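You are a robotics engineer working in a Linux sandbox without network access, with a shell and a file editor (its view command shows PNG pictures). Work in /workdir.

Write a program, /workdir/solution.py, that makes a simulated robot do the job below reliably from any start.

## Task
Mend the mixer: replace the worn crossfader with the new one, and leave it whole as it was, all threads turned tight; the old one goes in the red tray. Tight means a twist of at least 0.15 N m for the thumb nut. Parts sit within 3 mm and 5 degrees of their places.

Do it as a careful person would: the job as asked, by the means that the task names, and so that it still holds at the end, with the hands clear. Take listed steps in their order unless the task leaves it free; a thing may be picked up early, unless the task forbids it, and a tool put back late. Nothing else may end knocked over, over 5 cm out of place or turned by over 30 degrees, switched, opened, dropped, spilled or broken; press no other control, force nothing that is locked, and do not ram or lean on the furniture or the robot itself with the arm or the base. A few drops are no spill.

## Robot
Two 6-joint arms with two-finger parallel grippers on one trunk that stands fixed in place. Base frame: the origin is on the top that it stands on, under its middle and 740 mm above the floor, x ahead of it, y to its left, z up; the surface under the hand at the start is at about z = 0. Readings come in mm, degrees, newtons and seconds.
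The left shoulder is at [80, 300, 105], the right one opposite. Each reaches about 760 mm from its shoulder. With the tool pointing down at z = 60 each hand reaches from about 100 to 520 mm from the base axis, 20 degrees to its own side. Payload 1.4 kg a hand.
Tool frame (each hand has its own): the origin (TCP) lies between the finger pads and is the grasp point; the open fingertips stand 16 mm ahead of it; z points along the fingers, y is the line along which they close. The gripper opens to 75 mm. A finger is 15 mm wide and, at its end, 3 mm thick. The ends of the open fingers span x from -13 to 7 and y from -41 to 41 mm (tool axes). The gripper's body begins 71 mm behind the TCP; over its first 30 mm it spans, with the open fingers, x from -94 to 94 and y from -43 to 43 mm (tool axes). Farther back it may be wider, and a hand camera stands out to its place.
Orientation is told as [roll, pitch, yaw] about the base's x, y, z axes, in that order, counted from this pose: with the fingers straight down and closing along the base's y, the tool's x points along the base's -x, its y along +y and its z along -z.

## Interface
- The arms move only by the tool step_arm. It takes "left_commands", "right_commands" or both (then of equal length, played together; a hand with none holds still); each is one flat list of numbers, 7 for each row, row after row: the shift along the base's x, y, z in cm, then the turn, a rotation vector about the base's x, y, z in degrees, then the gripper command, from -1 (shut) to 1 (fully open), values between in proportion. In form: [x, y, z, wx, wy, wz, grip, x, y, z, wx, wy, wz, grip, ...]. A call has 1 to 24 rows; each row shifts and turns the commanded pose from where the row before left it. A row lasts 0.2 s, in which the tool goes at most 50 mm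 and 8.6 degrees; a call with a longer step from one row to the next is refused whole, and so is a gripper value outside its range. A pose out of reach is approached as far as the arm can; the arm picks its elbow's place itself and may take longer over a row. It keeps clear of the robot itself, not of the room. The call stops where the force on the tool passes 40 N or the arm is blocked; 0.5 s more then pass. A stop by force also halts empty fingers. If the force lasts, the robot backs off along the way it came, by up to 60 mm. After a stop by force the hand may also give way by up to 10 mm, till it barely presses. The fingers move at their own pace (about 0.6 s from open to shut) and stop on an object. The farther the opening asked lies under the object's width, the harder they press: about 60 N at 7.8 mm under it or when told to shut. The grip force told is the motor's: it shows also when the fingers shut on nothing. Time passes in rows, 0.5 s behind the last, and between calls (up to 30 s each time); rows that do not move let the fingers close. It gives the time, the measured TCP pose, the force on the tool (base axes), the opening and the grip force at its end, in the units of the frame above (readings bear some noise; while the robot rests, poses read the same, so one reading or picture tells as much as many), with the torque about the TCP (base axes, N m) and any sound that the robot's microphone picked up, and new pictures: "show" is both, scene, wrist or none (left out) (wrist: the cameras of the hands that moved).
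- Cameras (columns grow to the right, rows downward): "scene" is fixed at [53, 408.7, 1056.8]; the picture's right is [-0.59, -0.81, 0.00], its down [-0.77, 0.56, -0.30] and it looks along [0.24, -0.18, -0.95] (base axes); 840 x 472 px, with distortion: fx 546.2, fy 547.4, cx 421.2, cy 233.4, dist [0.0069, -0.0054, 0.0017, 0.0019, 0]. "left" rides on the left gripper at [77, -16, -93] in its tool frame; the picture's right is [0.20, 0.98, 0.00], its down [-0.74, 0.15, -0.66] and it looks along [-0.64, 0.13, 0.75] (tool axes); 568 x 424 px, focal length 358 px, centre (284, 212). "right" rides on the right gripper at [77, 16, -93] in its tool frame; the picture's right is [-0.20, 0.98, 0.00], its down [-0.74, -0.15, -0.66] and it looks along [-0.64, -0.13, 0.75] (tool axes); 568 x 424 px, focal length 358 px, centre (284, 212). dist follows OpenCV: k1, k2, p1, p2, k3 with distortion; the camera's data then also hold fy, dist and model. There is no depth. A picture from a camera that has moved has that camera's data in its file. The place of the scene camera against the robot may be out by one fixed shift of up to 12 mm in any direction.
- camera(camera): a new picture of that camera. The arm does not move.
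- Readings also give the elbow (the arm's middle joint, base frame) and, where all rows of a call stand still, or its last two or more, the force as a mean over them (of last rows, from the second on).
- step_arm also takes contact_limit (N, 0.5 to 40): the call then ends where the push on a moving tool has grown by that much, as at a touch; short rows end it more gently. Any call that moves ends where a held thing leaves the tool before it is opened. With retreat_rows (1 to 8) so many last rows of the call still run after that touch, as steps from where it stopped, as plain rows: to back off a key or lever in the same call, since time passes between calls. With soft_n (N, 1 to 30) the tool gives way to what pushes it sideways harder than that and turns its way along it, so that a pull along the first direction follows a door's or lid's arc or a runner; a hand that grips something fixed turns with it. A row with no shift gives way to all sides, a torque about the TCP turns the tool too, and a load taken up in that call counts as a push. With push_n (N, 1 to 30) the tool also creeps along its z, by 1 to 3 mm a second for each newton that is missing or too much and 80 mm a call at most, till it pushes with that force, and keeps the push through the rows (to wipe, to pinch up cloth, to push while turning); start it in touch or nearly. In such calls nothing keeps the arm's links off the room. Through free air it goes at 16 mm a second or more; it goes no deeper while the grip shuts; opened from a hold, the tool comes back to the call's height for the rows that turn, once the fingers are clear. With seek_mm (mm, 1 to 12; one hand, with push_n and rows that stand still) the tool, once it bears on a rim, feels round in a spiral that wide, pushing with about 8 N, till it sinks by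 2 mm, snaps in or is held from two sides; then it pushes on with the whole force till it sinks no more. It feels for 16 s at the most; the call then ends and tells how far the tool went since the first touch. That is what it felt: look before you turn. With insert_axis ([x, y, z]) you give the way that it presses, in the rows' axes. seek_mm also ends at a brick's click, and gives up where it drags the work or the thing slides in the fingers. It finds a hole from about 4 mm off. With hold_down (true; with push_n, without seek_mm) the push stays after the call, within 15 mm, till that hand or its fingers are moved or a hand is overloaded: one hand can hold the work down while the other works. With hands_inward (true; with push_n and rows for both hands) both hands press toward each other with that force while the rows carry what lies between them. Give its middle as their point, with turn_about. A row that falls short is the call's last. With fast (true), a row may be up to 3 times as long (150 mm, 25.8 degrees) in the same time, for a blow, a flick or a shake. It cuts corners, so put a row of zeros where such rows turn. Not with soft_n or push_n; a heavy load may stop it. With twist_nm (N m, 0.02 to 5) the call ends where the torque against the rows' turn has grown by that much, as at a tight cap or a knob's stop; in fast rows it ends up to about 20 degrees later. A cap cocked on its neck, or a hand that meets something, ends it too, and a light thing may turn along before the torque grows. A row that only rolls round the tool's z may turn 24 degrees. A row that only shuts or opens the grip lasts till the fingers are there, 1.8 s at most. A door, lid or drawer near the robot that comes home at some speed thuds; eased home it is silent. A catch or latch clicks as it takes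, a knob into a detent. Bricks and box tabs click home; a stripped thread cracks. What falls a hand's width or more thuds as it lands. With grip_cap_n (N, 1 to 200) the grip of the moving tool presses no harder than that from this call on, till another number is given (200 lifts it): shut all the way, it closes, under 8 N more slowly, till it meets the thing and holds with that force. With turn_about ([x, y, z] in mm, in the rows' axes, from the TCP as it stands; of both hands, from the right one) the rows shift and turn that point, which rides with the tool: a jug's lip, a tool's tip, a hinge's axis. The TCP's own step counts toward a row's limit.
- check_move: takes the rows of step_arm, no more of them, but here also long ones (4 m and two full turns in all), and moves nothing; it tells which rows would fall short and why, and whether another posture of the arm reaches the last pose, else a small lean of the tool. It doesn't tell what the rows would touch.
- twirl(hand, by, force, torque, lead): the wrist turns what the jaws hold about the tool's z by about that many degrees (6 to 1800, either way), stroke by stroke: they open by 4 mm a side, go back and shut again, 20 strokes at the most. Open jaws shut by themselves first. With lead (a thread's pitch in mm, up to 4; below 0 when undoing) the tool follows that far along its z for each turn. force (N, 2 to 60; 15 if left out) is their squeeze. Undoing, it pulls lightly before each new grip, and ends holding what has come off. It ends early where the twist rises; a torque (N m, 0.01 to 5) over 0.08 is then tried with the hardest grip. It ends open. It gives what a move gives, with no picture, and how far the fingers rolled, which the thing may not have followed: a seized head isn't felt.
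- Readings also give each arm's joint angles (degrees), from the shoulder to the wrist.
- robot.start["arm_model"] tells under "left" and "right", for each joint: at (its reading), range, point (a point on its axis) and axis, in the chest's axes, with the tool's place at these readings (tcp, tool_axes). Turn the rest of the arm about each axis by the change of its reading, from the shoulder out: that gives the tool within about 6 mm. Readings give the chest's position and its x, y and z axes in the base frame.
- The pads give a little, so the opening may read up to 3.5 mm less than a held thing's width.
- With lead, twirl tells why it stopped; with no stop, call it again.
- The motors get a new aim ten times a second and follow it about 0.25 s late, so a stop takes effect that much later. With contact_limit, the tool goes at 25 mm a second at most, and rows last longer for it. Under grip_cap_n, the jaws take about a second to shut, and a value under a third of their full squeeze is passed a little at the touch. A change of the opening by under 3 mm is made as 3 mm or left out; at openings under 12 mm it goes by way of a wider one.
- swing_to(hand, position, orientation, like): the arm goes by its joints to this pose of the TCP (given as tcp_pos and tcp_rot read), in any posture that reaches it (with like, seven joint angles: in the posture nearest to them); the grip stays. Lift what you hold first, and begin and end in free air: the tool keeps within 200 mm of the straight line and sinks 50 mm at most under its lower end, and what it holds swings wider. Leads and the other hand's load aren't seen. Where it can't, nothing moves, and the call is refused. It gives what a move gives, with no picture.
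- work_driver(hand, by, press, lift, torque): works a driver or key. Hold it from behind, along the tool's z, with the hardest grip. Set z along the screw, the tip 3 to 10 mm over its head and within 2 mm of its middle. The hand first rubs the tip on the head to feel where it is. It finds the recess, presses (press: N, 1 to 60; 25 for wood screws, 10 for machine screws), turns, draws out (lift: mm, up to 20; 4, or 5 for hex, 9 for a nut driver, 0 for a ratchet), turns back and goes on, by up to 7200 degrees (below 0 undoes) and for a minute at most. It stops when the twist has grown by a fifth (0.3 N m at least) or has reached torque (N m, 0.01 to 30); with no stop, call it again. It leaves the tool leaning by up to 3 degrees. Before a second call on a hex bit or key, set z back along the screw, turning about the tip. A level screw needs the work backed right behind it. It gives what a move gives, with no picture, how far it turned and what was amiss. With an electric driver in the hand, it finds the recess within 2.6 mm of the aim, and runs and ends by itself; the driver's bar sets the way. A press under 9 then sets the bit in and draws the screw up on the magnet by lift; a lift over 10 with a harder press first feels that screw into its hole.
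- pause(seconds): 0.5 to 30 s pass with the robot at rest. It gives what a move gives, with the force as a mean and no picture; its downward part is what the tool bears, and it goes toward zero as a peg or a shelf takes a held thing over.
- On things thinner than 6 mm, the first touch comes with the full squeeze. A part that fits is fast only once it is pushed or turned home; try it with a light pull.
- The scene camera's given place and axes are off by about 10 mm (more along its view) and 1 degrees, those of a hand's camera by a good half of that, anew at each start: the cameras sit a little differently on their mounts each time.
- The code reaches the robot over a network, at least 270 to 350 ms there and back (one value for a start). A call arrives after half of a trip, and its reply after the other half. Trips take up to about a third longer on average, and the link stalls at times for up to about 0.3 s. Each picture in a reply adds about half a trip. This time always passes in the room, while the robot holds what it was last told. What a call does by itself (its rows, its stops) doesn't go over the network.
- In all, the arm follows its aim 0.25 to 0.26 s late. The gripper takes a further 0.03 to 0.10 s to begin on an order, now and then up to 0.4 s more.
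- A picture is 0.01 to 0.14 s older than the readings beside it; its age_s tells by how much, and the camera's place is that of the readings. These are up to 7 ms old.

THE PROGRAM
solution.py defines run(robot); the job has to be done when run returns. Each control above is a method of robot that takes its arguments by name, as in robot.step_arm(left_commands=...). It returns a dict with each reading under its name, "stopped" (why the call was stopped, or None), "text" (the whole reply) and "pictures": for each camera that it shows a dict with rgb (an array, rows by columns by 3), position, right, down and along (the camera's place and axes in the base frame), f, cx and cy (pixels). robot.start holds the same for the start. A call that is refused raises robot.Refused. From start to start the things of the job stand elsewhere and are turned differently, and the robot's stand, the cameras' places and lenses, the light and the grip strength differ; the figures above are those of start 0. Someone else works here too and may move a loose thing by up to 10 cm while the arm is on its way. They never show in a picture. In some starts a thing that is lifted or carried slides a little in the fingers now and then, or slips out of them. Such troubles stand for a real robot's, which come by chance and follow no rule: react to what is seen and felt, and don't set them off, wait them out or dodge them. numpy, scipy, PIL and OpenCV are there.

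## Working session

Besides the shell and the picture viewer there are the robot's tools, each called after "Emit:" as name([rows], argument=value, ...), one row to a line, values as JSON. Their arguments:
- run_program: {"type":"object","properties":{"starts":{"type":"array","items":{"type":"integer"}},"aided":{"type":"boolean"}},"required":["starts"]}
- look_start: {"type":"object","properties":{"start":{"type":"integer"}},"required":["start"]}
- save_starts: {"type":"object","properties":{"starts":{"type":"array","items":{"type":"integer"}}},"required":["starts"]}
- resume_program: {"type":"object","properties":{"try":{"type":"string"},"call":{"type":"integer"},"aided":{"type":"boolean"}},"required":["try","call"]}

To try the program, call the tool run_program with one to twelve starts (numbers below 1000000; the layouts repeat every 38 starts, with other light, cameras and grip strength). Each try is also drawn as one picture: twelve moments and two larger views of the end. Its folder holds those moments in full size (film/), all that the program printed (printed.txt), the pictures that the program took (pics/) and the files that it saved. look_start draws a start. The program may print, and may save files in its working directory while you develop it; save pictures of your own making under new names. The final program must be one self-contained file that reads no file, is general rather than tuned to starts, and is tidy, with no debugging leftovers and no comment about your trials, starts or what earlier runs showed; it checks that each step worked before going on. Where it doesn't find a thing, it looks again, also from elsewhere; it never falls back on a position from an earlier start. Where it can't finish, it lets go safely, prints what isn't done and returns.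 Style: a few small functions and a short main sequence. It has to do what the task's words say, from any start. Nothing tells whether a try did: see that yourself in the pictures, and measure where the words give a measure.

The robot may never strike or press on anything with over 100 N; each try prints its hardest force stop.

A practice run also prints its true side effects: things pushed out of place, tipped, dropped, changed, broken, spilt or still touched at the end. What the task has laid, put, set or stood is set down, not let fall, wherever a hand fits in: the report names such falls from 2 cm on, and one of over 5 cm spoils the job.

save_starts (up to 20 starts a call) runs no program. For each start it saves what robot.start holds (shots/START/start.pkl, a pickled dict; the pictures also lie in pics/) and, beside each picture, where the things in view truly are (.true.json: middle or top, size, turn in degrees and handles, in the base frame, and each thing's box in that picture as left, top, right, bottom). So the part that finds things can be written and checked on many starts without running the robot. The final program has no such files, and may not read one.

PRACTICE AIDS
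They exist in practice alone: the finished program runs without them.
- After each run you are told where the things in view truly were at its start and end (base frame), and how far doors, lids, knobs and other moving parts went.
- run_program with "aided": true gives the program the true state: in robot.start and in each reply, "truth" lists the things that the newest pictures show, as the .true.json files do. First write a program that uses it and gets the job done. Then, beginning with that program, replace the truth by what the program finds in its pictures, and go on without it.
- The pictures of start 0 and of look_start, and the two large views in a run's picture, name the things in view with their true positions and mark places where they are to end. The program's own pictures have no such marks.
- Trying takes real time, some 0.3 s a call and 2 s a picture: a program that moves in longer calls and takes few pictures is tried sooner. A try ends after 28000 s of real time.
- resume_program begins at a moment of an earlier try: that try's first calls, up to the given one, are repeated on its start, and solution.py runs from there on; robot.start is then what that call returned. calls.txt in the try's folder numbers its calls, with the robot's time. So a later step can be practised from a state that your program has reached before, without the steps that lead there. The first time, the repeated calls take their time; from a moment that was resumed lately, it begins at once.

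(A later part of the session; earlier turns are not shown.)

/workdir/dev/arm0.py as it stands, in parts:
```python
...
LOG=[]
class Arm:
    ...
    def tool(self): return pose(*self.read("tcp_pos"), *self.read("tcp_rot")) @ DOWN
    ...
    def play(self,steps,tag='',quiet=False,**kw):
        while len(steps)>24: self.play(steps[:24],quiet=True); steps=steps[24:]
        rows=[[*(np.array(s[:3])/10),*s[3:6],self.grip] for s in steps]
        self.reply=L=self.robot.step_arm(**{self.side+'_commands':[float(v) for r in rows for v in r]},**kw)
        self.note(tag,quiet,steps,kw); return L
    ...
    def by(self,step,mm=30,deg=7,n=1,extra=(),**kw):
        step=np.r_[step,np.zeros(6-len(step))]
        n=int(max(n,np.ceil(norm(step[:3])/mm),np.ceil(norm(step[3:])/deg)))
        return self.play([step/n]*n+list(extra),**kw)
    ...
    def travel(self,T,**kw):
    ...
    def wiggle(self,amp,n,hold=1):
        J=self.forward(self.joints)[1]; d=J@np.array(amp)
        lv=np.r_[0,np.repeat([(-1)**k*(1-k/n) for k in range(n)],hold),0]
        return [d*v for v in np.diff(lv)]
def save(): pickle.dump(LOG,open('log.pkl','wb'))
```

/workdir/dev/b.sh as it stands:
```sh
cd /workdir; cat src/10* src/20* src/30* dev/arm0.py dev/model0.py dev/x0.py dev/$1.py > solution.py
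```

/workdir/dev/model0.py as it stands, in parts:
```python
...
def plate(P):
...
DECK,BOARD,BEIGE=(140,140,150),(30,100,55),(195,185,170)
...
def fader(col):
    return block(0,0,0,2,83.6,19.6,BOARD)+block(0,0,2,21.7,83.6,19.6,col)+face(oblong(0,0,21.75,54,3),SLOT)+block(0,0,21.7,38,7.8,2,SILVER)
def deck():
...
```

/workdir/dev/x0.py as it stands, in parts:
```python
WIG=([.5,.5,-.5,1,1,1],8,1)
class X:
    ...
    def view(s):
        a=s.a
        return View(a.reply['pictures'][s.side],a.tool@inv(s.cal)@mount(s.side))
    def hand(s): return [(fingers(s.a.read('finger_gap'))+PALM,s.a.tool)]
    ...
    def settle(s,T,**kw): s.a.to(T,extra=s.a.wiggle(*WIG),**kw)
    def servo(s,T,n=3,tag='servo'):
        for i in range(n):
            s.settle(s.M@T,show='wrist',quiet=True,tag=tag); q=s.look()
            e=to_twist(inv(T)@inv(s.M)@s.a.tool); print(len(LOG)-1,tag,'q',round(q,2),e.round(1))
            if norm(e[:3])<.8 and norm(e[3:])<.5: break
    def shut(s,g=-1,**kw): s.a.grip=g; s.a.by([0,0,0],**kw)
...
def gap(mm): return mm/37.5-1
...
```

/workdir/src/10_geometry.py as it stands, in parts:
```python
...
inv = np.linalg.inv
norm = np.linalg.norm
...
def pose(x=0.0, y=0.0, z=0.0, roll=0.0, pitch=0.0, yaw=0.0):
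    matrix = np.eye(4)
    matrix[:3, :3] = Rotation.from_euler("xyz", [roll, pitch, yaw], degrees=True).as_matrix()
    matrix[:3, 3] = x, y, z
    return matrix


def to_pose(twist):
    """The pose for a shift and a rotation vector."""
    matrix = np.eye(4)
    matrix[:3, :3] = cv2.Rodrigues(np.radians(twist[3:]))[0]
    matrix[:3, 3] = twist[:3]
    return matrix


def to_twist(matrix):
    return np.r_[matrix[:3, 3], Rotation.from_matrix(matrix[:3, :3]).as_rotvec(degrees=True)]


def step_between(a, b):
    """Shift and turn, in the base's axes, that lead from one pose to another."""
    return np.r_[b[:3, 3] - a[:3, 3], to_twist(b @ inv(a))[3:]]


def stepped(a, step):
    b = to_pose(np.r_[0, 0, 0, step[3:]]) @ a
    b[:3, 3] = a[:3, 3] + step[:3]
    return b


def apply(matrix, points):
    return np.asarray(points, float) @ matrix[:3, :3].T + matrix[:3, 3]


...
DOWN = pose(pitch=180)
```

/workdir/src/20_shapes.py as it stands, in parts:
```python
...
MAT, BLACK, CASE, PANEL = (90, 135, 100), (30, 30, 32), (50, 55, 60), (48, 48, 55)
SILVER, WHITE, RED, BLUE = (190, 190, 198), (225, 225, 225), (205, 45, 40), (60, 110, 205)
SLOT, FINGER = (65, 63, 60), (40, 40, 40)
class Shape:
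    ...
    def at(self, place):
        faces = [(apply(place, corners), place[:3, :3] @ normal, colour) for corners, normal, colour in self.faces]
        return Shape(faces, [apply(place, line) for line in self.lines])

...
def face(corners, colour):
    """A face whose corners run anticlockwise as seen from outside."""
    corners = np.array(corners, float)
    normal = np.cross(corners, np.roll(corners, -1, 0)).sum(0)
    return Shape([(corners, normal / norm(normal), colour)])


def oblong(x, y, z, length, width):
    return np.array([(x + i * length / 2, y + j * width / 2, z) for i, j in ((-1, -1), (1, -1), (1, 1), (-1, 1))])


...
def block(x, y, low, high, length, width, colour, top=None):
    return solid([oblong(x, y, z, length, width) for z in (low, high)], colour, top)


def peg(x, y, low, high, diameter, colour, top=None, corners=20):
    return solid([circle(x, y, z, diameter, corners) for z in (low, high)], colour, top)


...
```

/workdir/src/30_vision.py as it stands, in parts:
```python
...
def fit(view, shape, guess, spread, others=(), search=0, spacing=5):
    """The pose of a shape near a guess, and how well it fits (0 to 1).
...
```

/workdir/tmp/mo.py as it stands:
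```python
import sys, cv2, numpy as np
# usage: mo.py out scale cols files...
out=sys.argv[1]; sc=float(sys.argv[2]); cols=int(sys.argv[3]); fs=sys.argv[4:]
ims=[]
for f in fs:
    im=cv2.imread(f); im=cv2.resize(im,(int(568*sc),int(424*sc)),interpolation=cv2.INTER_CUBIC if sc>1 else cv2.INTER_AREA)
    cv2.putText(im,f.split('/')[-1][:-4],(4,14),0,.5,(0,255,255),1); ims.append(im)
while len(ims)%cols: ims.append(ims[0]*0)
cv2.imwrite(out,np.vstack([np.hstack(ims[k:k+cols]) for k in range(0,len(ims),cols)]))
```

```bash
cd /workdir && cut -c1-230 runs/012_start2/printed.txt | head -24; ls runs/012_start2 runs/012_start2/pics | head -70
```

```text
1 servo q 0.65 [-4.   1.5  2.8  0.5 -0.5 -0.3]
[ 27.1  -0.8 113.5  69.3  89.5  71.1]
2 servo q 0.6 [ 0.8  0.8 -0.5  0.1  0.  -0. ]
3 servo q 0.58 [ 0.5  0.5  0.2 -0.  -0.  -0. ]
4 shut [253.8, 147.2, 58.0] [2.4, 1.5, 43.9] F [0.4, -0.3, 0.1] T [0.04, 0.01, -0.03] gap 19.1 53.6
5 pull [252.9, 147.5, 58.4] [2.6, 1.6, 43.8] F [-2.0, -0.2, -6.1] T [-0.12, 0.05, -0.1] gap 19.1 53.9
6 pull [254.0, 147.5, 69.7] [2.6, 1.6, 43.8] F [-0.4, 0.3, -2.0] T [-0.03, -0.01, -0.01] gap 19.1 53.9 heard: pop
7 up [253.4, 147.9, 100.8] [2.8, 1.6, 43.7] F [-1.9, 1.4, -1.4] T [-0.01, -0.04, -0.02] gap 19.1 54.3
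   truth scratch mixer [330.0, 68.0, 38.0] -135.0 0 [0.0, 76.0]
   truth worn crossfader [254.0, 144.0, 96.0] -135.0 1 [77.0, 116.0]
10 low [403.6, 316.4, 52.1] [0.0, -0.5, -11.2] F [1.2, -0.7, 0.0] T [-0.03, 0.03, 0.01] gap 19.1 54.2
11 touch [402.9, 317.1, 29.1] [0.0, -0.4, -11.1] F [3.3, -0.4, 1.6] T [0.0, 0.06, 0.04] gap 19.1 54.6 stopped in row 11 (left hand): the force on the tool changed by as much as was asked; the commanded pose now lies on the row's l
12 open [402.5, 316.7, 28.8] [-0.1, -0.3, -11.1] F [1.0, -1.2, 0.3] T [0.01, 0.01, 0.01] gap 39.9 0.1
13 left [401.3, 316.9, 104.6] [-0.2, 0.2, -11.1] F [-3.5, 0.9, -1.3] T [-0.01, -0.06, -0.02] gap 39.9 0.2
   truth worn crossfader [404.0, 316.0, 23.0] 170.0 0 [4.0, 43.0]
(array([ 94.98483568,  -3.69208138, 132.83286346,  50.85543062,
        89.99905834, -89.01279978]), np.float64(0.003509187783709919)) (array([ 67.30134197,   2.31465466, 126.91028528,  50.7722846 ,
        89.99882694,  63.30432533]), np.float64(9.054915560741801e-05))
16 servo q 0.61 [ 5.7 -6.3 -4.   5.1 -0.6 -1.6]
17 servo q 0.66 [-0.  -1.1  0.4  0.3 -0.1  0.2]
18 servo q 0.52 [  5.5  -9.  -16.4   6.4  -0.5  -0.1]
19 servo q 0.58 [  7.9  -7.3 -16.6   5.3   0.4  -0.3]
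20 shut [117.5, 69.7, 27.8] [7.1, 2.9, -5.1] F [-4.3, -1.6, 1.3] T [0.17, -0.21, -0.1] gap 24.8 2.0 stops so far: 1, the hardest at 40 N stopped in row 1 (left hand): the force on the tool passed its limit at 40 N (the readings ar
21 up [120.3, 70.2, 92.3] [7.5, 2.5, -5.1] F [-1.5, 1.4, -2.6] T [-0.02, 0.0, 0.05] gap 21.4 54.0 stops so far: 1, the hardest at 40 N
runs/012_start2:
calls.txt
film
film.png
pics
printed.txt
solution.py

runs/012_start2/pics:
300_left.json
300_left.png
301_left.json
301_left.png
302_left.json
302_left.png
303_left.json
303_left.png
307_left.json
307_left.png
310_left.json
310_left.png
313_left.json
313_left.png
316_left.json
316_left.png
317_left.json
317_left.png
318_left.json
318_left.png
319_left.json
319_left.png
320_left.json
320_left.png
321_left.json
321_left.png
327_left.json
327_left.png
330_left.json
330_left.png
331_left.json
331_left.png
332_left.json
332_left.png
333_left.json
333_left.png
334_left.json
334_left.png
335_left.json
335_left.png
336_left.json
336_left.png
337_left.json
337_left.png
```

```bash
cd /workdir && python3 tmp/mo.py tmp/o.png 0.8 4 $(for k in 302 307 316 317 318 319 320 321 330 331 332 335; do echo runs/012_start2/pics/${k}_left.png; done)
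```

```text
(no output)
```

View /workdir/tmp/o.png

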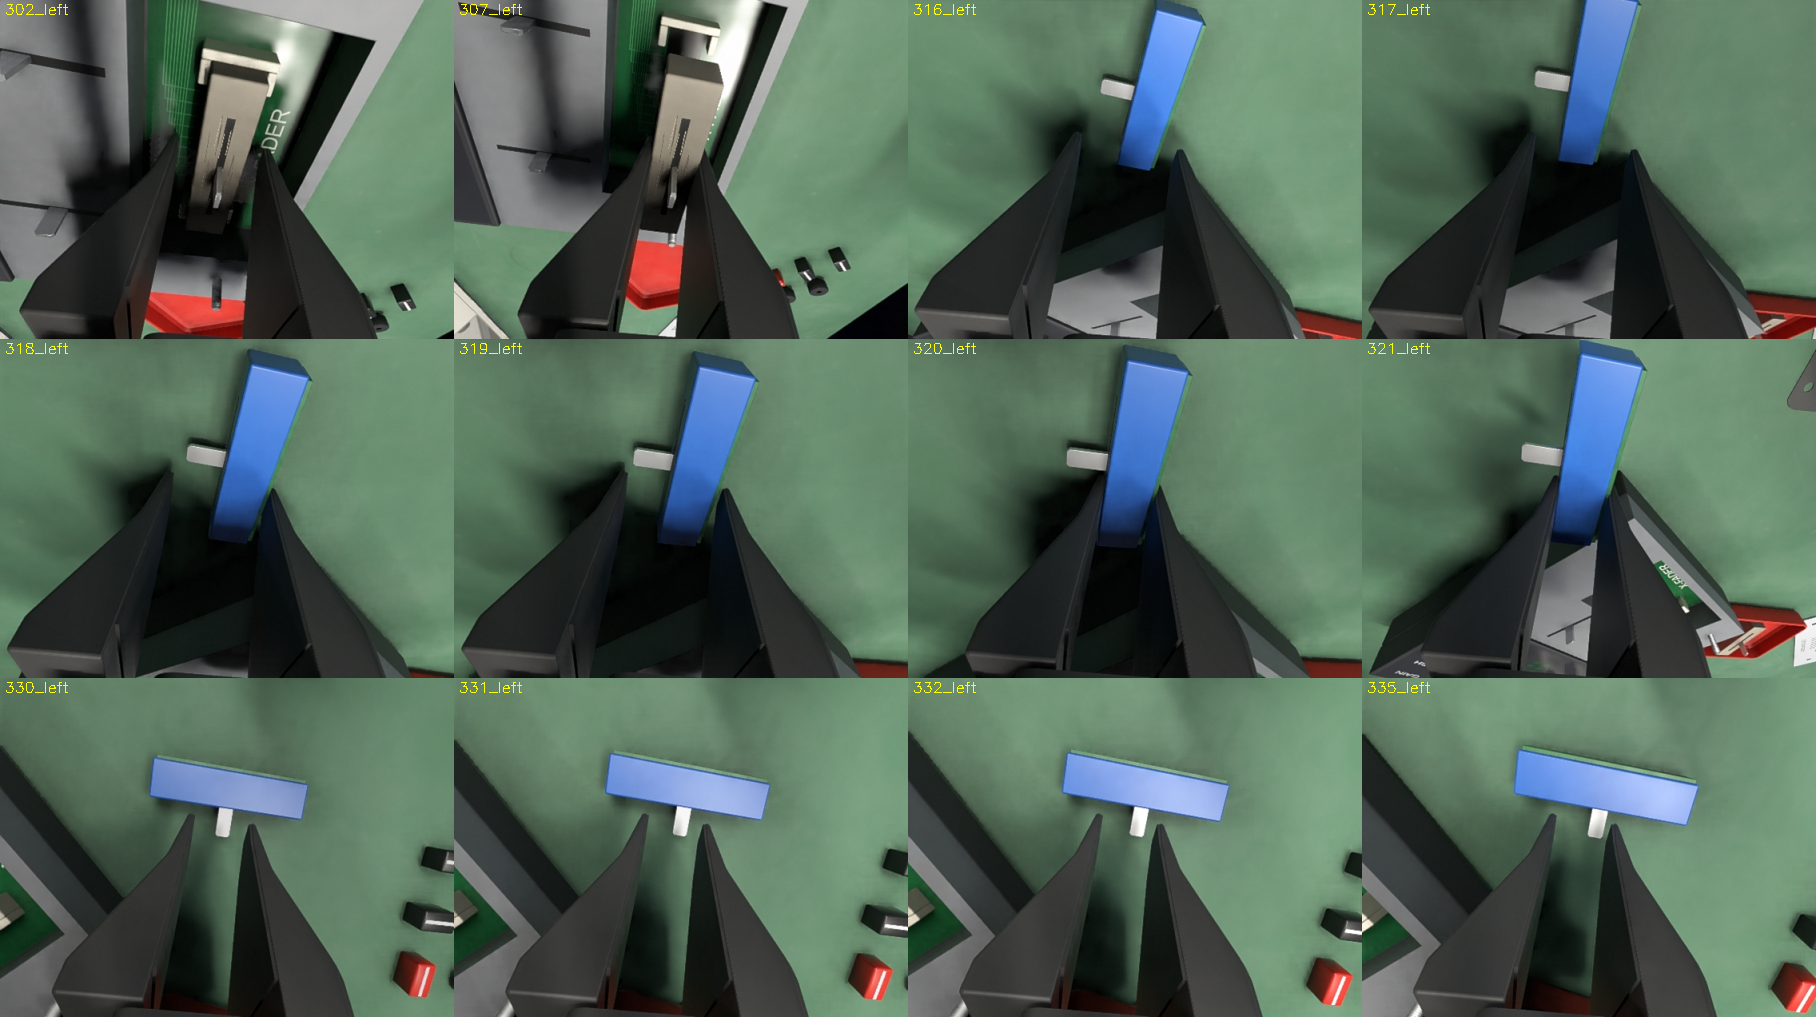

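```bash
cd /workdir
sed -n 248,260p runs/012_start2/calls.txt
cat >> dev/x0.py <<'E'
def both(x,shape,H,search=30):
    a=x.a; v=x.view()
    x.M,q=fit(v,x.S,x.M,np.array([15,15,15,4,4,4]),x.hand()+[(shape,a.tool@H)],search=search)
    T,q2=fit(v,shape,a.tool@H,np.array([2,2,2,2,2,2]),x.hand()+[(x.S,x.M)],search=8)
    return inv(a.tool)@T,q,q2
def align(x,shape,H,seat,n=4,tag='align',tol=.35):
    a=x.a; H0=H
    for i in range(n):
        x.settle(x.M@seat@inv(H),show='wrist',quiet=True,tag=tag)
        H,q,q2=both(x,shape,H0)
        e=to_twist(inv(seat)@inv(x.M)@a.tool@H); print(len(LOG)-1,tag,'q',round(q,2),round(q2,2),e.round(1),'H',to_twist(inv(H0)@H).round(1))
        if norm(e[:2])<tol and norm(e[3:])<.6: break
    return H
def where(x,shape,H,seat):
    H,q,q2=both(x,shape,H); print('    at',to_twist(inv(seat)@inv(x.M)@x.a.tool@H).round(1),round(q,2),round(q2,2))
def rel(x,name):
    T={t['name']:t for t in x.a.reply['truth']}; m=T['scratch mixer']
    for t in x.a.reply['truth']:
        if t['name']==name: print('    true',name,apply(inv(pose(*m['centre'][:2],0,yaw=m['yaw'])),t['centre']).round(1),t['yaw']-m['yaw'],t['tilt'])
E
cat > dev/e9.py <<'E'
def run(robot):
    x=X(robot); a=x.a
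    x.cal=to_pose(np.array([-1.6,-3.12,-6.22,-0.31,-0.03,-0.21]))
    x.M=pose(331,72,-2,yaw=-136)@to_pose([5,-5,-6,-2,-1,-.3]); a.grip=-1
    x.S=deck(); F=fader(BEIGE); seat=pose(0,-107,35)
    H=inv(pose(0,0,25,yaw=180)@DOWN)
    for off in ((0,2),(2,0),(0,1.2),(0,0)):
        print('offset',off)
        align(x,F,H,seat@pose(*off,16))
        a.by([0,0,-20],mm=2,contact_limit=5,tag='touch',show='wrist'); where(x,F,H,seat); rel(x,'worn crossfader')
        if off!=(0,0): a.by([0,0,18],quiet=True)
    a.by([0,0,0],n=8,push_n=20,tag='push',show='wrist'); where(x,F,H,seat); rel(x,'worn crossfader')
    x.shut(gap(38),tag='open'); a.by([0,0,60],tag='left',show='wrist'); rel(x,'worn crossfader')
    save()
E
sh dev/b.sh e9
```

```text
248 863.7 s step_arm
249 866.6 s step_arm
250 870.1 s step_arm
251 873.4 s step_arm
252 875.1 s step_arm
253 876.5 s step_arm
254 877.8 s step_arm
255 878.9 s step_arm
256 884.8 s step_arm
257 886.1 s step_arm
258 887.6 s step_arm
259 890.8 s step_arm
260 892.0 s step_arm
```

Emit:
resume_program(try="012_start2", call=255, aided=true)

```text
start 2: the program ran to its end; ended at 947 s after 24 calls; force stops 1, the hardest at 40 N; side effects: none; picture: runs/013_start2/film.png
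truly, at the start (base frame, mm): scratch mixer middle [330.0, 68.0, 38.0], turned -135.0 degrees; face plate middle [277.0, 121.0, 69.0], turned -135.0 degrees; new crossfader middle [100.0, 58.0, 10.0], turned -4.0 degrees; thumb nut middle [304.0, 214.0, 69.0], turned -135.0 degrees; black fader cap middle [328.0, 120.0, 72.0], turned -135.0 degrees; thumb nut middle [183.0, 94.0, 69.0], turned -135.0 degrees; black fader cap middle [277.0, 69.0, 72.0], turned -135.0 degrees; red fader cap middle [254.0, 144.0, 72.0], turned -135.0 degrees; worn crossfader middle [254.0, 144.0, 54.0], turned -135.0 degrees; scrap tray top [402.0, 316.0, 4.0], turned -101.0 degrees; red tray middle [402.0, 316.0, 13.0], turned -101.0 degrees; cable tie tub middle [354.0, -382.0, 56.0], turned -135.0 degrees; jack packet middle [262.0, -460.0, 20.0], turned -128.0 degrees; leaflet middle [774.0, 220.0, 133.0], turned -126.0 degrees; contact cleaner tin middle [177.0, -544.0, 70.0], turned -135.0 degrees
truly, at the end (base frame, mm): scratch mixer middle [330.0, 68.0, 38.0], turned -135.0 degrees; face plate middle [450.0, 538.0, 11.0], turned 33.0 degrees; new crossfader middle [100.0, 58.0, 10.0], turned -4.0 degrees; thumb nut middle [260.0, 476.0, 8.0], turned 6.0 degrees; black fader cap middle [219.0, 425.0, 9.0], turned -89.0 degrees; thumb nut middle [302.0, 475.0, 8.0], turned 113.0 degrees; black fader cap middle [259.0, 423.0, 9.0], turned -88.0 degrees; red fader cap middle [300.0, 424.0, 9.0], turned -89.0 degrees; worn crossfader middle [255.0, 144.0, 54.0], turned -135.0 degrees; scrap tray top [402.0, 316.0, 4.0], turned -101.0 degrees; cable tie tub middle [354.0, -382.0, 56.0], turned -135.0 degrees; red tray middle [402.0, 316.0, 13.0], turned -101.0 degrees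; jack packet middle [262.0, -460.0, 20.0], turned -128.0 degrees; contact cleaner tin middle [177.0, -544.0, 70.0], turned -135.0 degrees
 0.1  0.6] H [-0.5 -0.1  0.3 -0.9 -0.   0.6]
7 align q 0.61 0.63 [ 0.3 -0.1  0.1 -0.  -0.1 -0. ] H [-0.7 -0.2 -0.2 -0.8 -0.1  0.4]
8 touch [253.8, 145.9, 67.7] [1.2, 1.4, 43.3] F [-0.4, 0.8, 0.3] T [-0.02, -0.02, -0.03] gap 19.1 54.3 stopped in row 8 (left hand): the force on the tool changed by as much as was asked; the commanded pose now lies on the row's line, as far along as the tool got
    at [ 1.1  1.3  9.4  0.5 -0.  -0.1] 0.58 0.6
    true worn crossfader [   0.7 -105.4   64. ] 0.0 1
offset (0, 1.2)
10 align q 0.59 0.46 [-1.1  1.   3.4 -0.3  0.2  0.5] H [-0.5 -0.1  0.3 -0.9 -0.   0.4]
11 align q 0.58 0.59 [ 0.3 -1.  -0.8 -0.2 -0.4 -0. ] H [-0.5 -0.2 -0.1 -0.9 -0.3  0.4]
12 align q 0.59 0.52 [-0.6 -0.3 -0.1  0.2 -0.1  0.1] H [-0.5 -0.2 -0.2 -0.8 -0.4  0.4]
13 align q 0.58 0.53 [ 0.2  0.4 -0.5 -0.  -0.1  0. ] H [-0.5 -0.2 -0.3 -0.8 -0.5  0.4]
14 touch [254.2, 146.5, 66.5] [2.0, 1.3, 43.2] F [-1.4, 1.0, -0.2] T [-0.01, -0.06, 0.02] gap 19.1 54.4 stopped in row 8 (left hand): the force on the tool changed by as much as was asked; the commanded pose now lies on the row's line, as far along as the tool got
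    at [ 0.1  0.3  8.1 -0.3  0.1 -0.1] 0.59 0.61
    true worn crossfader [  -0.  -106.1   62. ] 0.0 0
offset (0, 0)
16 align q 0.59 0.47 [-1.6  2.1  3.6 -0.3  0.1  0.5] H [-0.4 -0.1  0.3 -0.9 -0.   0.4]
17 align q 0.61 0.58 [ 0.3 -1.  -0.6 -0.1 -0.5 -0.1] H [-0.4 -0.2 -0.  -0.7 -0.4  0.4]
18 align q 0.6 0.57 [-0.3 -0.2 -0.7  0.1 -0.2  0.1] H [-0.5 -0.2 -0.3 -0.7 -0.5  0.4]
19 align q 0.59 0.57 [ 0.7 -0.   0.6 -0.2  0.5 -0.2] H [-0.5 -0.1  0.2 -0.9  0.   0.3]
20 touch [254.0, 146.7, 59.1] [1.6, 1.0, 43.4] F [-0.2, 0.0, 2.9] T [0.02, 0.03, -0.03] gap 19.1 54.0
    at [-0.1  0.1  0.8  0.   0.4 -0.1] 0.57 0.62
    true worn crossfader [  -0.7 -106.8   55. ] 0.0 1
21 push [253.3, 146.3, 57.3] [0.7, 1.1, 43.2] F [2.7, 1.7, 18.4] T [0.57, 0.33, -0.05] gap 19.1 53.9 heard: snap
    at [-0.2 -0.  -0.3  1.   0.1  0.1] 0.59 0.7
    true worn crossfader [  -0.7 -106.8   54. ] 0.0 1
22 open [254.7, 146.5, 51.2] [0.7, 1.3, 43.3] F [1.3, -0.8, 0.8] T [0.01, -0.02, 0.01] gap 38.0 0.0 stops so far: 1, the hardest at 40 N stopped in row 1 (left hand): the force on the tool passed its limit at 40 N (the readings are from after the stop); the commanded pose is now the measured one
23 left [255.0, 147.3, 107.5] [0.8, 1.3, 43.5] F [-3.5, 0.6, -1.7] T [0.01, -0.06, 0.03] gap 38.0 0.1 stops so far: 1, the hardest at 40 N
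    true worn crossfader [  -0.7 -106.8   54. ] 0.0 0
```

```bash
cd /workdir && cut -c1-260 runs/013_start2/printed.txt
```

```text
offset (0, 2)
0 align q 0.58 0.52 [ 0.  -2.1 -0.7 -0.3  0.1  0.3] H [-0.6 -0.3 -0.4 -0.9 -0.5  0.4]
1 align q 0.58 0.5 [-1.4  1.2  0.2  0.4  1.2 -0.1] H [-1.5 -0.2 -0.5 -0.7  0.6  0. ]
2 align q 0.6 0.55 [ 0.9 -0.7  0.5 -0.3 -0.9  0.2] H [-0.5 -0.2 -0.1 -0.8 -0.3  0.4]
3 align q 0.59 0.5 [ 0.1 -0.2 -0.  -0.  -0.3  0.1] H [-0.6 -0.2 -0.4 -0.9 -0.4  0.3]
4 touch [253.6, 146.4, 59.4] [1.8, 1.4, 43.3] F [-0.3, -0.1, 0.5] T [0.02, 0.04, 0.0] gap 19.1 54.6 stopped in row 10 (left hand): the force on the tool changed by as much as was asked; the commanded pose now lies on the row's line, as far along as the tool go
    at [-0.1  0.   0.8 -0.3  0.1 -0.2] 0.58 0.69
    true worn crossfader [  -0.7 -106.8   55. ] 0.0 0
offset (2, 0)
6 align q 0.59 0.49 [-0.6  1.4  2.9 -0.4  0.1  0.6] H [-0.5 -0.1  0.3 -0.9 -0.   0.6]
7 align q 0.61 0.63 [ 0.3 -0.1  0.1 -0.  -0.1 -0. ] H [-0.7 -0.2 -0.2 -0.8 -0.1  0.4]
8 touch [253.8, 145.9, 67.7] [1.2, 1.4, 43.3] F [-0.4, 0.8, 0.3] T [-0.02, -0.02, -0.03] gap 19.1 54.3 stopped in row 8 (left hand): the force on the tool changed by as much as was asked; the commanded pose now lies on the row's line, as far along as the tool 
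    at [ 1.1  1.3  9.4  0.5 -0.  -0.1] 0.58 0.6
    true worn crossfader [   0.7 -105.4   64. ] 0.0 1
offset (0, 1.2)
10 align q 0.59 0.46 [-1.1  1.   3.4 -0.3  0.2  0.5] H [-0.5 -0.1  0.3 -0.9 -0.   0.4]
11 align q 0.58 0.59 [ 0.3 -1.  -0.8 -0.2 -0.4 -0. ] H [-0.5 -0.2 -0.1 -0.9 -0.3  0.4]
12 align q 0.59 0.52 [-0.6 -0.3 -0.1  0.2 -0.1  0.1] H [-0.5 -0.2 -0.2 -0.8 -0.4  0.4]
13 align q 0.58 0.53 [ 0.2  0.4 -0.5 -0.  -0.1  0. ] H [-0.5 -0.2 -0.3 -0.8 -0.5  0.4]
14 touch [254.2, 146.5, 66.5] [2.0, 1.3, 43.2] F [-1.4, 1.0, -0.2] T [-0.01, -0.06, 0.02] gap 19.1 54.4 stopped in row 8 (left hand): the force on the tool changed by as much as was asked; the commanded pose now lies on the row's line, as far along as the tool
    at [ 0.1  0.3  8.1 -0.3  0.1 -0.1] 0.59 0.61
    true worn crossfader [  -0.  -106.1   62. ] 0.0 0
offset (0, 0)
16 align q 0.59 0.47 [-1.6  2.1  3.6 -0.3  0.1  0.5] H [-0.4 -0.1  0.3 -0.9 -0.   0.4]
17 align q 0.61 0.58 [ 0.3 -1.  -0.6 -0.1 -0.5 -0.1] H [-0.4 -0.2 -0.  -0.7 -0.4  0.4]
18 align q 0.6 0.57 [-0.3 -0.2 -0.7  0.1 -0.2  0.1] H [-0.5 -0.2 -0.3 -0.7 -0.5  0.4]
19 align q 0.59 0.57 [ 0.7 -0.   0.6 -0.2  0.5 -0.2] H [-0.5 -0.1  0.2 -0.9  0.   0.3]
20 touch [254.0, 146.7, 59.1] [1.6, 1.0, 43.4] F [-0.2, 0.0, 2.9] T [0.02, 0.03, -0.03] gap 19.1 54.0
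    at [-0.1  0.1  0.8  0.   0.4 -0.1] 0.57 0.62
    true worn crossfader [  -0.7 -106.8   55. ] 0.0 1
21 push [253.3, 146.3, 57.3] [0.7, 1.1, 43.2] F [2.7, 1.7, 18.4] T [0.57, 0.33, -0.05] gap 19.1 53.9 heard: snap
    at [-0.2 -0.  -0.3  1.   0.1  0.1] 0.59 0.7
    true worn crossfader [  -0.7 -106.8   54. ] 0.0 1
22 open [254.7, 146.5, 51.2] [0.7, 1.3, 43.3] F [1.3, -0.8, 0.8] T [0.01, -0.02, 0.01] gap 38.0 0.0 stops so far: 1, the hardest at 40 N stopped in row 1 (left hand): the force on the tool passed its limit at 40 N (the readings are from after the stop); the co
23 left [255.0, 147.3, 107.5] [0.8, 1.3, 43.5] F [-3.5, 0.6, -1.7] T [0.01, -0.06, 0.03] gap 38.0 0.1 stops so far: 1, the hardest at 40 N
    true worn crossfader [  -0.7 -106.8   54. ] 0.0 0
```

```bash
cd /workdir
tail -1 runs/013_start2/calls.txt
cat >> dev/model0.py <<'E'
def plate2():
    s=plate(P)
    for k in (-1,1): s+=face(oblong(k*85,-122,61.05,8,8),SLOT)
    return s
def cap2(col): return block(0,0,.3,17.8,23.4,13.4,col)+face(oblong(0,0,18.1,21.5,2.5),WHITE)
def nut2(): return peg(0,0,3,16,23.4,BLACK,corners=24)
E
cat > dev/e10.py <<'E'
def run(robot):
    x=X(robot); a=x.a
    x.cal=to_pose(np.array([-1.6,-3.12,-6.22,-0.31,-0.03,-0.21]))
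    MM=pose(331,72,-2,yaw=-136)@to_pose([5,-5,-6,-2,-1,-.3]); a.grip=gap(35)
    PL=plate2(); x.S=PL; x.M=pose(450,538,-58,yaw=33)@pose(0,75,0)
    G=pose(-94.3,-66,80,yaw=90)@DOWN
    a.by([0,0,15],quiet=True)
    a.travel(x.M@pose(z=80)@G,quiet=True)
    x.servo(pose(z=30)@G,2); x.servo(G,2)
    x.shut(-1,tag='shut',show='wrist',grip_cap_n=200)
    a.by([0,0,110],tag='up',show='wrist',extra=a.wiggle(*WIG))
    H=inv(G)
    T,q=fit(x.view(),PL,a.tool@H,np.array([2,2,2,2,2,2]),x.hand(),search=8); print('held',q,to_twist(G@inv(a.tool)@T@G).round(2))
    H=inv(a.tool)@T
    x.S=deck()+fader(BEIGE).at(pose(0,-107,35)); x.M=MM
    a.travel(x.M@pose(z=50)@G,quiet=True)
    seat=pose()
    global LOGH
    def al(z,n):
        nonlocal H
        for i in range(n):
            x.settle(x.M@pose(z=z)@inv(H),show='wrist',quiet=True,tag='al')
            v=x.view()
            x.M,q=fit(v,x.S,x.M,np.array([8,8,8,2,2,2]),x.hand()+[(PL,a.tool@H)],search=20)
            T,q2=fit(v,PL.at(inv(G)),a.tool@H@G,np.array([1,1,1,1,1,1]),x.hand()+[(x.S,x.M)],search=0)
            H=inv(a.tool)@T@G@inv(G)@inv(G) if 0 else inv(a.tool)@T@inv(G)
            E=inv(x.M)@a.tool@H
            print(len(LOG)-1,round(q,2),round(q2,2),(apply(E,[(-85,-122,58),(85,-122,58)])-[(-85,-122,58),(85,-122,58)]).round(1).tolist(),to_twist(E)[3:].round(2),'H',to_twist(H@G).round(2))
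            rel(x,'face plate')
    al(40,2); al(23,4)
    a.by([0,0,-12],mm=2,tag='down',show='wrist'); rel(x,'face plate')
    a.by([0,0,-16],mm=2,tag='down',show='wrist'); rel(x,'face plate')
    x.shut(gap(35),tag='open'); a.by([0,0,40],tag='left',show='wrist'); rel(x,'face plate')
    save()
E
sh dev/b.sh e10
```

```text
279 946.7 s step_arm
```

Emit:
resume_program(try="013_start2", call=279, aided=true)

```text
start 2: the program ran to its end; ended at 1002 s after 19 calls; force stops 1, the hardest at 40 N; side effects: none; picture: runs/014_start2/film.png
truly, at the start (base frame, mm): scratch mixer middle [330.0, 68.0, 38.0], turned -135.0 degrees; face plate middle [277.0, 121.0, 69.0], turned -135.0 degrees; new crossfader middle [100.0, 58.0, 10.0], turned -4.0 degrees; thumb nut middle [304.0, 214.0, 69.0], turned -135.0 degrees; black fader cap middle [328.0, 120.0, 72.0], turned -135.0 degrees; thumb nut middle [183.0, 94.0, 69.0], turned -135.0 degrees; black fader cap middle [277.0, 69.0, 72.0], turned -135.0 degrees; red fader cap middle [254.0, 144.0, 72.0], turned -135.0 degrees; worn crossfader middle [254.0, 144.0, 54.0], turned -135.0 degrees; scrap tray top [402.0, 316.0, 4.0], turned -101.0 degrees; red tray middle [402.0, 316.0, 13.0], turned -101.0 degrees; cable tie tub middle [354.0, -382.0, 56.0], turned -135.0 degrees; jack packet middle [262.0, -460.0, 20.0], turned -128.0 degrees; leaflet middle [774.0, 220.0, 133.0], turned -126.0 degrees; contact cleaner tin middle [177.0, -544.0, 70.0], turned -135.0 degrees
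truly, at the end (base frame, mm): scratch mixer middle [330.0, 68.0, 38.0], turned -135.0 degrees; face plate middle [278.0, 121.0, 69.0], turned -135.0 degrees; new crossfader middle [100.0, 58.0, 10.0], turned -4.0 degrees; thumb nut middle [260.0, 476.0, 8.0], turned 6.0 degrees; black fader cap middle [219.0, 425.0, 9.0], turned -89.0 degrees; thumb nut middle [302.0, 475.0, 8.0], turned 113.0 degrees; black fader cap middle [259.0, 423.0, 9.0], turned -88.0 degrees; red fader cap middle [300.0, 424.0, 9.0], turned -89.0 degrees; worn crossfader middle [255.0, 144.0, 54.0], turned -135.0 degrees; scrap tray top [402.0, 316.0, 4.0], turned -101.0 degrees; cable tie tub middle [354.0, -382.0, 56.0], turned -135.0 degrees; red tray middle [402.0, 316.0, 13.0], turned -101.0 degrees; contact cleaner tin middle [177.0, -544.0, 70.0], turned -135.0 degrees; leaflet middle [774.0, 220.0, 133.0], turned -126.0 degrees
2 servo q 0.91 [-8.  -3.1 -1.9  2.7 -0.4 -1.3]
3 servo q 0.91 [-0.3  0.7  0.5  0.  -0.1 -0. ]
4 servo q 0.82 [-0.   0.6  0.2  0.1  0.   0. ]
5 shut [368.1, 487.3, 20.0] [2.3, 0.3, 122.0] F [-0.3, -0.4, 1.0] T [0.05, -0.05, -0.08] gap 11.6 53.9 stops so far: 1, the hardest at 40 N
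6 up [360.1, 484.3, 120.9] [5.4, -0.2, 122.0] F [-0.6, 1.0, -2.9] T [-0.12, 0.22, 0.01] gap 11.6 54.1 stops so far: 1, the hardest at 40 N
held 0.7738936591287464 [ -94.3   -66.11   80.48  127.36 -126.73   -0.36]
9 0.82 0.92 [[1.7, 2.8, 31.3], [1.7, 1.0, 29.3]] [ 0.55  0.65 -0.61] H [ 0.16 -0.01 -0.38 -0.52 -0.09 -0.4 ]
    true face plate [  2.1 -72.8 100. ] -1.0 1
10 0.85 0.93 [[-0.1, -0.3, 40.7], [-0.1, -0.3, 40.4]] [ 0.05  0.1  -0.01] H [ 0.15 -0.01 -0.36 -0.53 -0.09 -0.41]
    true face plate [ -0.7 -74.2 110. ] 0.0 0
11 0.83 0.92 [[0.4, -0.7, 22.8], [0.4, -1.1, 22.8]] [-0.07 -0.02 -0.11] H [ 0.12 -0.   -0.32 -0.52 -0.09 -0.41]
    true face plate [ -0. -75.  93.] 0.0 0
12 0.82 0.92 [[-0.2, -0.1, 22.7], [-0.2, 0.0, 22.6]] [0.09 0.05 0.03] H [ 0.12 -0.   -0.32 -0.53 -0.09 -0.42]
    true face plate [ -0.7 -74.2  93. ] 0.0 0
13 0.79 0.92 [[-0.2, 0.0, 23.4], [-0.2, 0.3, 23.1]] [0.06 0.12 0.11] H [ 0.13 -0.   -0.33 -0.55 -0.09 -0.43]
    true face plate [ -0.7 -74.2  93. ] 0.0 0
14 0.81 0.92 [[0.3, -0.8, 23.1], [0.3, -0.8, 23.3]] [-0.14 -0.07 -0.01] H [ 0.12 -0.   -0.31 -0.55 -0.1  -0.43]
    true face plate [ -0. -75.  93.] 0.0 1
15 down [350.3, 184.9, 92.5] [-2.2, 2.3, -46.7] F [1.0, -1.0, -1.4] T [0.2, -0.16, 0.01] gap 11.6 54.4 stops so far: 1, the hardest at 40 N
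    true face plate [ -0. -75.  83.] 0.0 0
16 down [351.2, 184.5, 78.7] [-2.2, 2.1, -46.7] F [1.2, -0.1, -0.1] T [0.09, -0.25, -0.04] gap 11.6 53.5 stops so far: 1, the hardest at 40 N
    true face plate [ -0.7 -74.2  69. ] 0.0 0
17 open [349.4, 183.1, 78.4] [-2.8, 2.0, -46.7] F [0.0, -1.0, 0.5] T [0.02, -0.08, 0.01] gap 34.6 0.0 stops so far: 1, the hardest at 40 N
18 left [345.5, 185.1, 115.6] [-3.3, 2.9, -46.7] F [-2.7, 0.5, -1.3] T [0.02, -0.02, 0.0] gap 34.6 0.1 stops so far: 1, the hardest at 40 N
    true face plate [ -0.7 -74.2  69. ] 0.0 0
```

```bash
cd /workdir && cut -c1-200 runs/014_start2/printed.txt | head -20
```

```text
2 servo q 0.91 [-8.  -3.1 -1.9  2.7 -0.4 -1.3]
3 servo q 0.91 [-0.3  0.7  0.5  0.  -0.1 -0. ]
4 servo q 0.82 [-0.   0.6  0.2  0.1  0.   0. ]
5 shut [368.1, 487.3, 20.0] [2.3, 0.3, 122.0] F [-0.3, -0.4, 1.0] T [0.05, -0.05, -0.08] gap 11.6 53.9 stops so far: 1, the hardest at 40 N
6 up [360.1, 484.3, 120.9] [5.4, -0.2, 122.0] F [-0.6, 1.0, -2.9] T [-0.12, 0.22, 0.01] gap 11.6 54.1 stops so far: 1, the hardest at 40 N
held 0.7738936591287464 [ -94.3   -66.11   80.48  127.36 -126.73   -0.36]
9 0.82 0.92 [[1.7, 2.8, 31.3], [1.7, 1.0, 29.3]] [ 0.55  0.65 -0.61] H [ 0.16 -0.01 -0.38 -0.52 -0.09 -0.4 ]
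    true face plate [  2.1 -72.8 100. ] -1.0 1
10 0.85 0.93 [[-0.1, -0.3, 40.7], [-0.1, -0.3, 40.4]] [ 0.05  0.1  -0.01] H [ 0.15 -0.01 -0.36 -0.53 -0.09 -0.41]
    true face plate [ -0.7 -74.2 110. ] 0.0 0
11 0.83 0.92 [[0.4, -0.7, 22.8], [0.4, -1.1, 22.8]] [-0.07 -0.02 -0.11] H [ 0.12 -0.   -0.32 -0.52 -0.09 -0.41]
    true face plate [ -0. -75.  93.] 0.0 0
12 0.82 0.92 [[-0.2, -0.1, 22.7], [-0.2, 0.0, 22.6]] [0.09 0.05 0.03] H [ 0.12 -0.   -0.32 -0.53 -0.09 -0.42]
    true face plate [ -0.7 -74.2  93. ] 0.0 0
13 0.79 0.92 [[-0.2, 0.0, 23.4], [-0.2, 0.3, 23.1]] [0.06 0.12 0.11] H [ 0.13 -0.   -0.33 -0.55 -0.09 -0.43]
    true face plate [ -0.7 -74.2  93. ] 0.0 0
14 0.81 0.92 [[0.3, -0.8, 23.1], [0.3, -0.8, 23.3]] [-0.14 -0.07 -0.01] H [ 0.12 -0.   -0.31 -0.55 -0.1  -0.43]
    true face plate [ -0. -75.  93.] 0.0 1
15 down [350.3, 184.9, 92.5] [-2.2, 2.3, -46.7] F [1.0, -1.0, -1.4] T [0.2, -0.16, 0.01] gap 11.6 54.4 stops so far: 1, the hardest at 40 N
    true face plate [ -0. -75.  83.] 0.0 0
```

```bash
cd /workdir; tail -1 runs/014_start2/calls.txt
cat > dev/e11.py <<'E'
def arc(A,B,ang,n,dz):
    P=[]
    for t in np.linspace(0,1,n+1):
        e=step_between(pose(*A[:3,3])@pose(yaw=ang)@pose(*-A[:3,3])@A,B)
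        P.append(stepped(pose(*A[:3,3])@pose(yaw=ang*t)@pose(*-A[:3,3])@A,e*t+np.array([0,0,dz*t,0,0,0])))
    return [step_between(p,q) for p,q in zip(P,P[1:])]
def run(robot):
    x=X(robot); a=x.a
    x.cal=to_pose(np.array([-1.6,-3.12,-6.22,-0.31,-0.03,-0.21]))
    MM=pose(331,72,-2,yaw=-136)@to_pose([5,-5,-6,-2,-1,-.3]); a.grip=gap(40)
    MS=deck()+plate2()
    N=nut2(); x.S=N; x.M=pose(299,472,0,yaw=30)
    G=pose(z=21)@DOWN
    a.by([0,0,10],quiet=True)
    a.travel(x.M@pose(z=90)@G,quiet=True)
    for z in (35,15,0):
        x.settle(x.M@pose(z=z)@G,show='wrist',quiet=True,tag='servo')
        x.M,q=fit(x.view(),N,x.M,np.array([10,10,4,.5,.5,.1]),x.hand(),search=30); print(q,to_twist(inv(G)@inv(x.M)@a.tool).round(1),to_twist(x.M).round(1))
    x.shut(-1,tag='shut',show='wrist',grip_cap_n=20)
    a.by([0,0,100],tag='up',show='wrist')
    x.S=MS; x.M=MM; seat=pose(-85,-122,61,yaw=175); H=inv(G)
    a.travel(x.M@seat@pose(z=40)@G,quiet=True); print(a.joints)
    for z in (30,19,19,19):
        x.settle(x.M@seat@pose(z=z)@inv(H),show='wrist',quiet=True,tag='align')
        v=x.view()
        x.M,q=fit(v,x.S,x.M,np.array([15,15,15,4,4,4]),x.hand()+[(N,a.tool@H)],search=30)
        T,q2=fit(v,N,a.tool@inv(G),np.array([2,.5,2,.5,2,.1]),x.hand()+[(x.S,x.M)],search=8); H=inv(a.tool)@T
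        print(len(LOG)-1,round(q,2),round(q2,2),to_twist(inv(x.M@seat)@T).round(1),'H',to_twist(G@H).round(1)); rel(x,'thumb nut')
    a.by([0,0,-16],mm=2,tag='down',show='wrist'); rel(x,'thumb nut')
    a.by([0,0,0,0,0,-170],deg=8,tag='turn',show='wrist'); rel(x,'thumb nut')
    x.shut(gap(38),tag='open',show='wrist'); rel(x,'thumb nut')
    x.servo(pose(-85,-122,85,yaw=5)@DOWN,2); B=a.tool
    a.by([0,0,0,0,0,170],deg=8,quiet=True)
    x.servo(pose(-85,-122,85,yaw=175)@DOWN,2); A=a.tool
    for i in range(16):
        a.grip=-1; r=a.play([np.zeros(6)]+arc(A,B,-170,21,0),tag='turn',twist_nm=.25,show='wrist' if i%4==3 else None); rel(x,'thumb nut') if i%4==3 else 0
        if r['stopped']: break
        a.grip=gap(38); a.play([np.zeros(6)]+arc(B,A,170,21,0),tag='back',quiet=True)
    a.by([0,0,0],n=2,show='wrist'); rel(x,'thumb nut')
    save()
E
sh dev/b.sh e11
```

```text
298 1001.4 s step_arm
```

Emit:
resume_program(try="014_start2", call=298, aided=true)

```text
start 2: the program crashed; ended at 1067 s after 21 calls; force stops 0; side effects: none; picture: runs/015_start2/film.png
truly, at the start (base frame, mm): scratch mixer middle [330.0, 68.0, 38.0], turned -135.0 degrees; face plate middle [277.0, 121.0, 69.0], turned -135.0 degrees; new crossfader middle [100.0, 58.0, 10.0], turned -4.0 degrees; thumb nut middle [304.0, 214.0, 69.0], turned -135.0 degrees; black fader cap middle [328.0, 120.0, 72.0], turned -135.0 degrees; thumb nut middle [183.0, 94.0, 69.0], turned -135.0 degrees; black fader cap middle [277.0, 69.0, 72.0], turned -135.0 degrees; red fader cap middle [254.0, 144.0, 72.0], turned -135.0 degrees; worn crossfader middle [254.0, 144.0, 54.0], turned -135.0 degrees; scrap tray top [402.0, 316.0, 4.0], turned -101.0 degrees; red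 tray middle [402.0, 316.0, 13.0], turned -101.0 degrees; cable tie tub middle [354.0, -382.0, 56.0], turned -135.0 degrees; jack packet middle [262.0, -460.0, 20.0], turned -128.0 degrees; leaflet middle [774.0, 220.0, 133.0], turned -126.0 degrees; contact cleaner tin middle [177.0, -544.0, 70.0], turned -135.0 degrees
truly, at the end (base frame, mm): scratch mixer middle [330.0, 68.0, 38.0], turned -135.0 degrees; face plate middle [278.0, 121.0, 69.0], turned -135.0 degrees; new crossfader middle [100.0, 58.0, 10.0], turned -4.0 degrees; thumb nut middle [260.0, 476.0, 8.0], turned 6.0 degrees; black fader cap middle [219.0, 425.0, 9.0], turned -89.0 degrees; thumb nut middle [305.0, 214.0, 75.0], turned -52.0 degrees; black fader cap middle [259.0, 423.0, 9.0], turned -88.0 degrees; red fader cap middle [300.0, 424.0, 9.0], turned -89.0 degrees; worn crossfader middle [255.0, 144.0, 54.0], turned -135.0 degrees; scrap tray top [402.0, 316.0, 4.0], turned -101.0 degrees; red tray middle [402.0, 316.0, 13.0], turned -101.0 degrees; cable tie tub middle [354.0, -382.0, 56.0], turned -135.0 degrees; jack packet middle [262.0, -460.0, 20.0], turned -128.0 degrees; contact cleaner tin middle [177.0, -544.0, 70.0], turned -135.0 degrees
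.4 -121.6   99. ] 257.0 1
9 0.81 0.53 [ 0.2  0.1 19.2 -0.1 -0.1 -0. ] H [ 0.1  0.   0.2  0.   0.1 -0. ]
    true thumb nut [-239. -338.    8.] 141.0 0
    true thumb nut [ -84.1 -120.9   91. ] 257.0 2
10 0.82 0.55 [-0.9  0.6 18.7  0.   0.1 -0.2] H [ 0.   0.   0.3  0.   0.  -0. ]
    true thumb nut [-239. -338.    8.] 141.0 0
    true thumb nut [ -82.7 -120.9   91. ] 257.0 2
11 0.81 0.54 [ 0.7 -0.5 18.5  0.   0.  -0. ] H [ 0.1  0.   0.2  0.   0.1 -0. ]
    true thumb nut [-239. -338.    8.] 141.0 0
    true thumb nut [ -83.4 -120.2   90. ] 257.0 2
12 down [304.9, 216.5, 84.4] [1.6, 1.7, 38.9] F [-0.7, 0.3, -1.5] T [0.06, 0.01, -0.04] gap 23.1 15.8 stops so far: 1, the hardest at 40 N
    true thumb nut [-239. -338.    8.] 141.0 0
    true thumb nut [ -85.6 -120.9   76. ] 256.0 1
13 turn [305.4, 216.7, 80.0] [1.1, 2.2, -130.8] F [1.4, -1.4, -1.3] T [0.0, 0.08, 0.05] gap 23.1 17.1 stops so far: 1, the hardest at 40 N
    true thumb nut [-239. -338.    8.] 141.0 0
    true thumb nut [ -85.6 -120.9   75. ] 83.0 0
14 open [305.4, 215.6, 82.2] [1.6, 2.4, -131.1] F [0.9, -0.6, 0.8] T [0.02, 0.01, 0.02] gap 38.0 0.0 stops so far: 1, the hardest at 40 N
    true thumb nut [-239. -338.    8.] 141.0 0
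    true thumb nut [ -85.6 -120.9   75. ] 83.0 0
15 servo q 0.63 [-4.7 -1.8 -2.5  0.1 -0.9  0. ]
16 servo q 0.61 [-0.6  0.2 -0.2  0.1 -0.   0.1]
18 servo q 0.65 [-4.   1.1  2.3 -0.2 -0.9 -0.3]
19 servo q 0.69 [-0.7 -0.2 -0.3  0.1  0.3 -0.1]
Traceback (most recent call last):
  File "solution.py", line 560, in run
    a.grip=-1; r=a.play([np.zeros(6)]+arc(A,B,-170,21,0),tag='turn',twist_nm=.25,show='wrist' if i%4==3 else None); rel(x,'thumb nut') if i%4==3 else 0
                 ~~~~~~^^^^^^^^^^^^^^^^^^^^^^^^^^^^^^^^^^^^^^^^^^^^^^^^^^^^^^^^^^^^^^^^^^^^^^^^^^^^^^^^^^^^^^^^^^^
  File "solution.py", line 396, in play
    self.reply=L=self.robot.step_arm(**{self.side+'_commands':[float(v) for r in rows for v in r]},**kw)
                 ~~~~~~~~~~~~~~~~~~~^^^^^^^^^^^^^^^^^^^^^^^^^^^^^^^^^^^^^^^^^^^^^^^^^^^^^^^^^^^^^^^^^^^^
Refused: show must be both, scene, wrist or none
```

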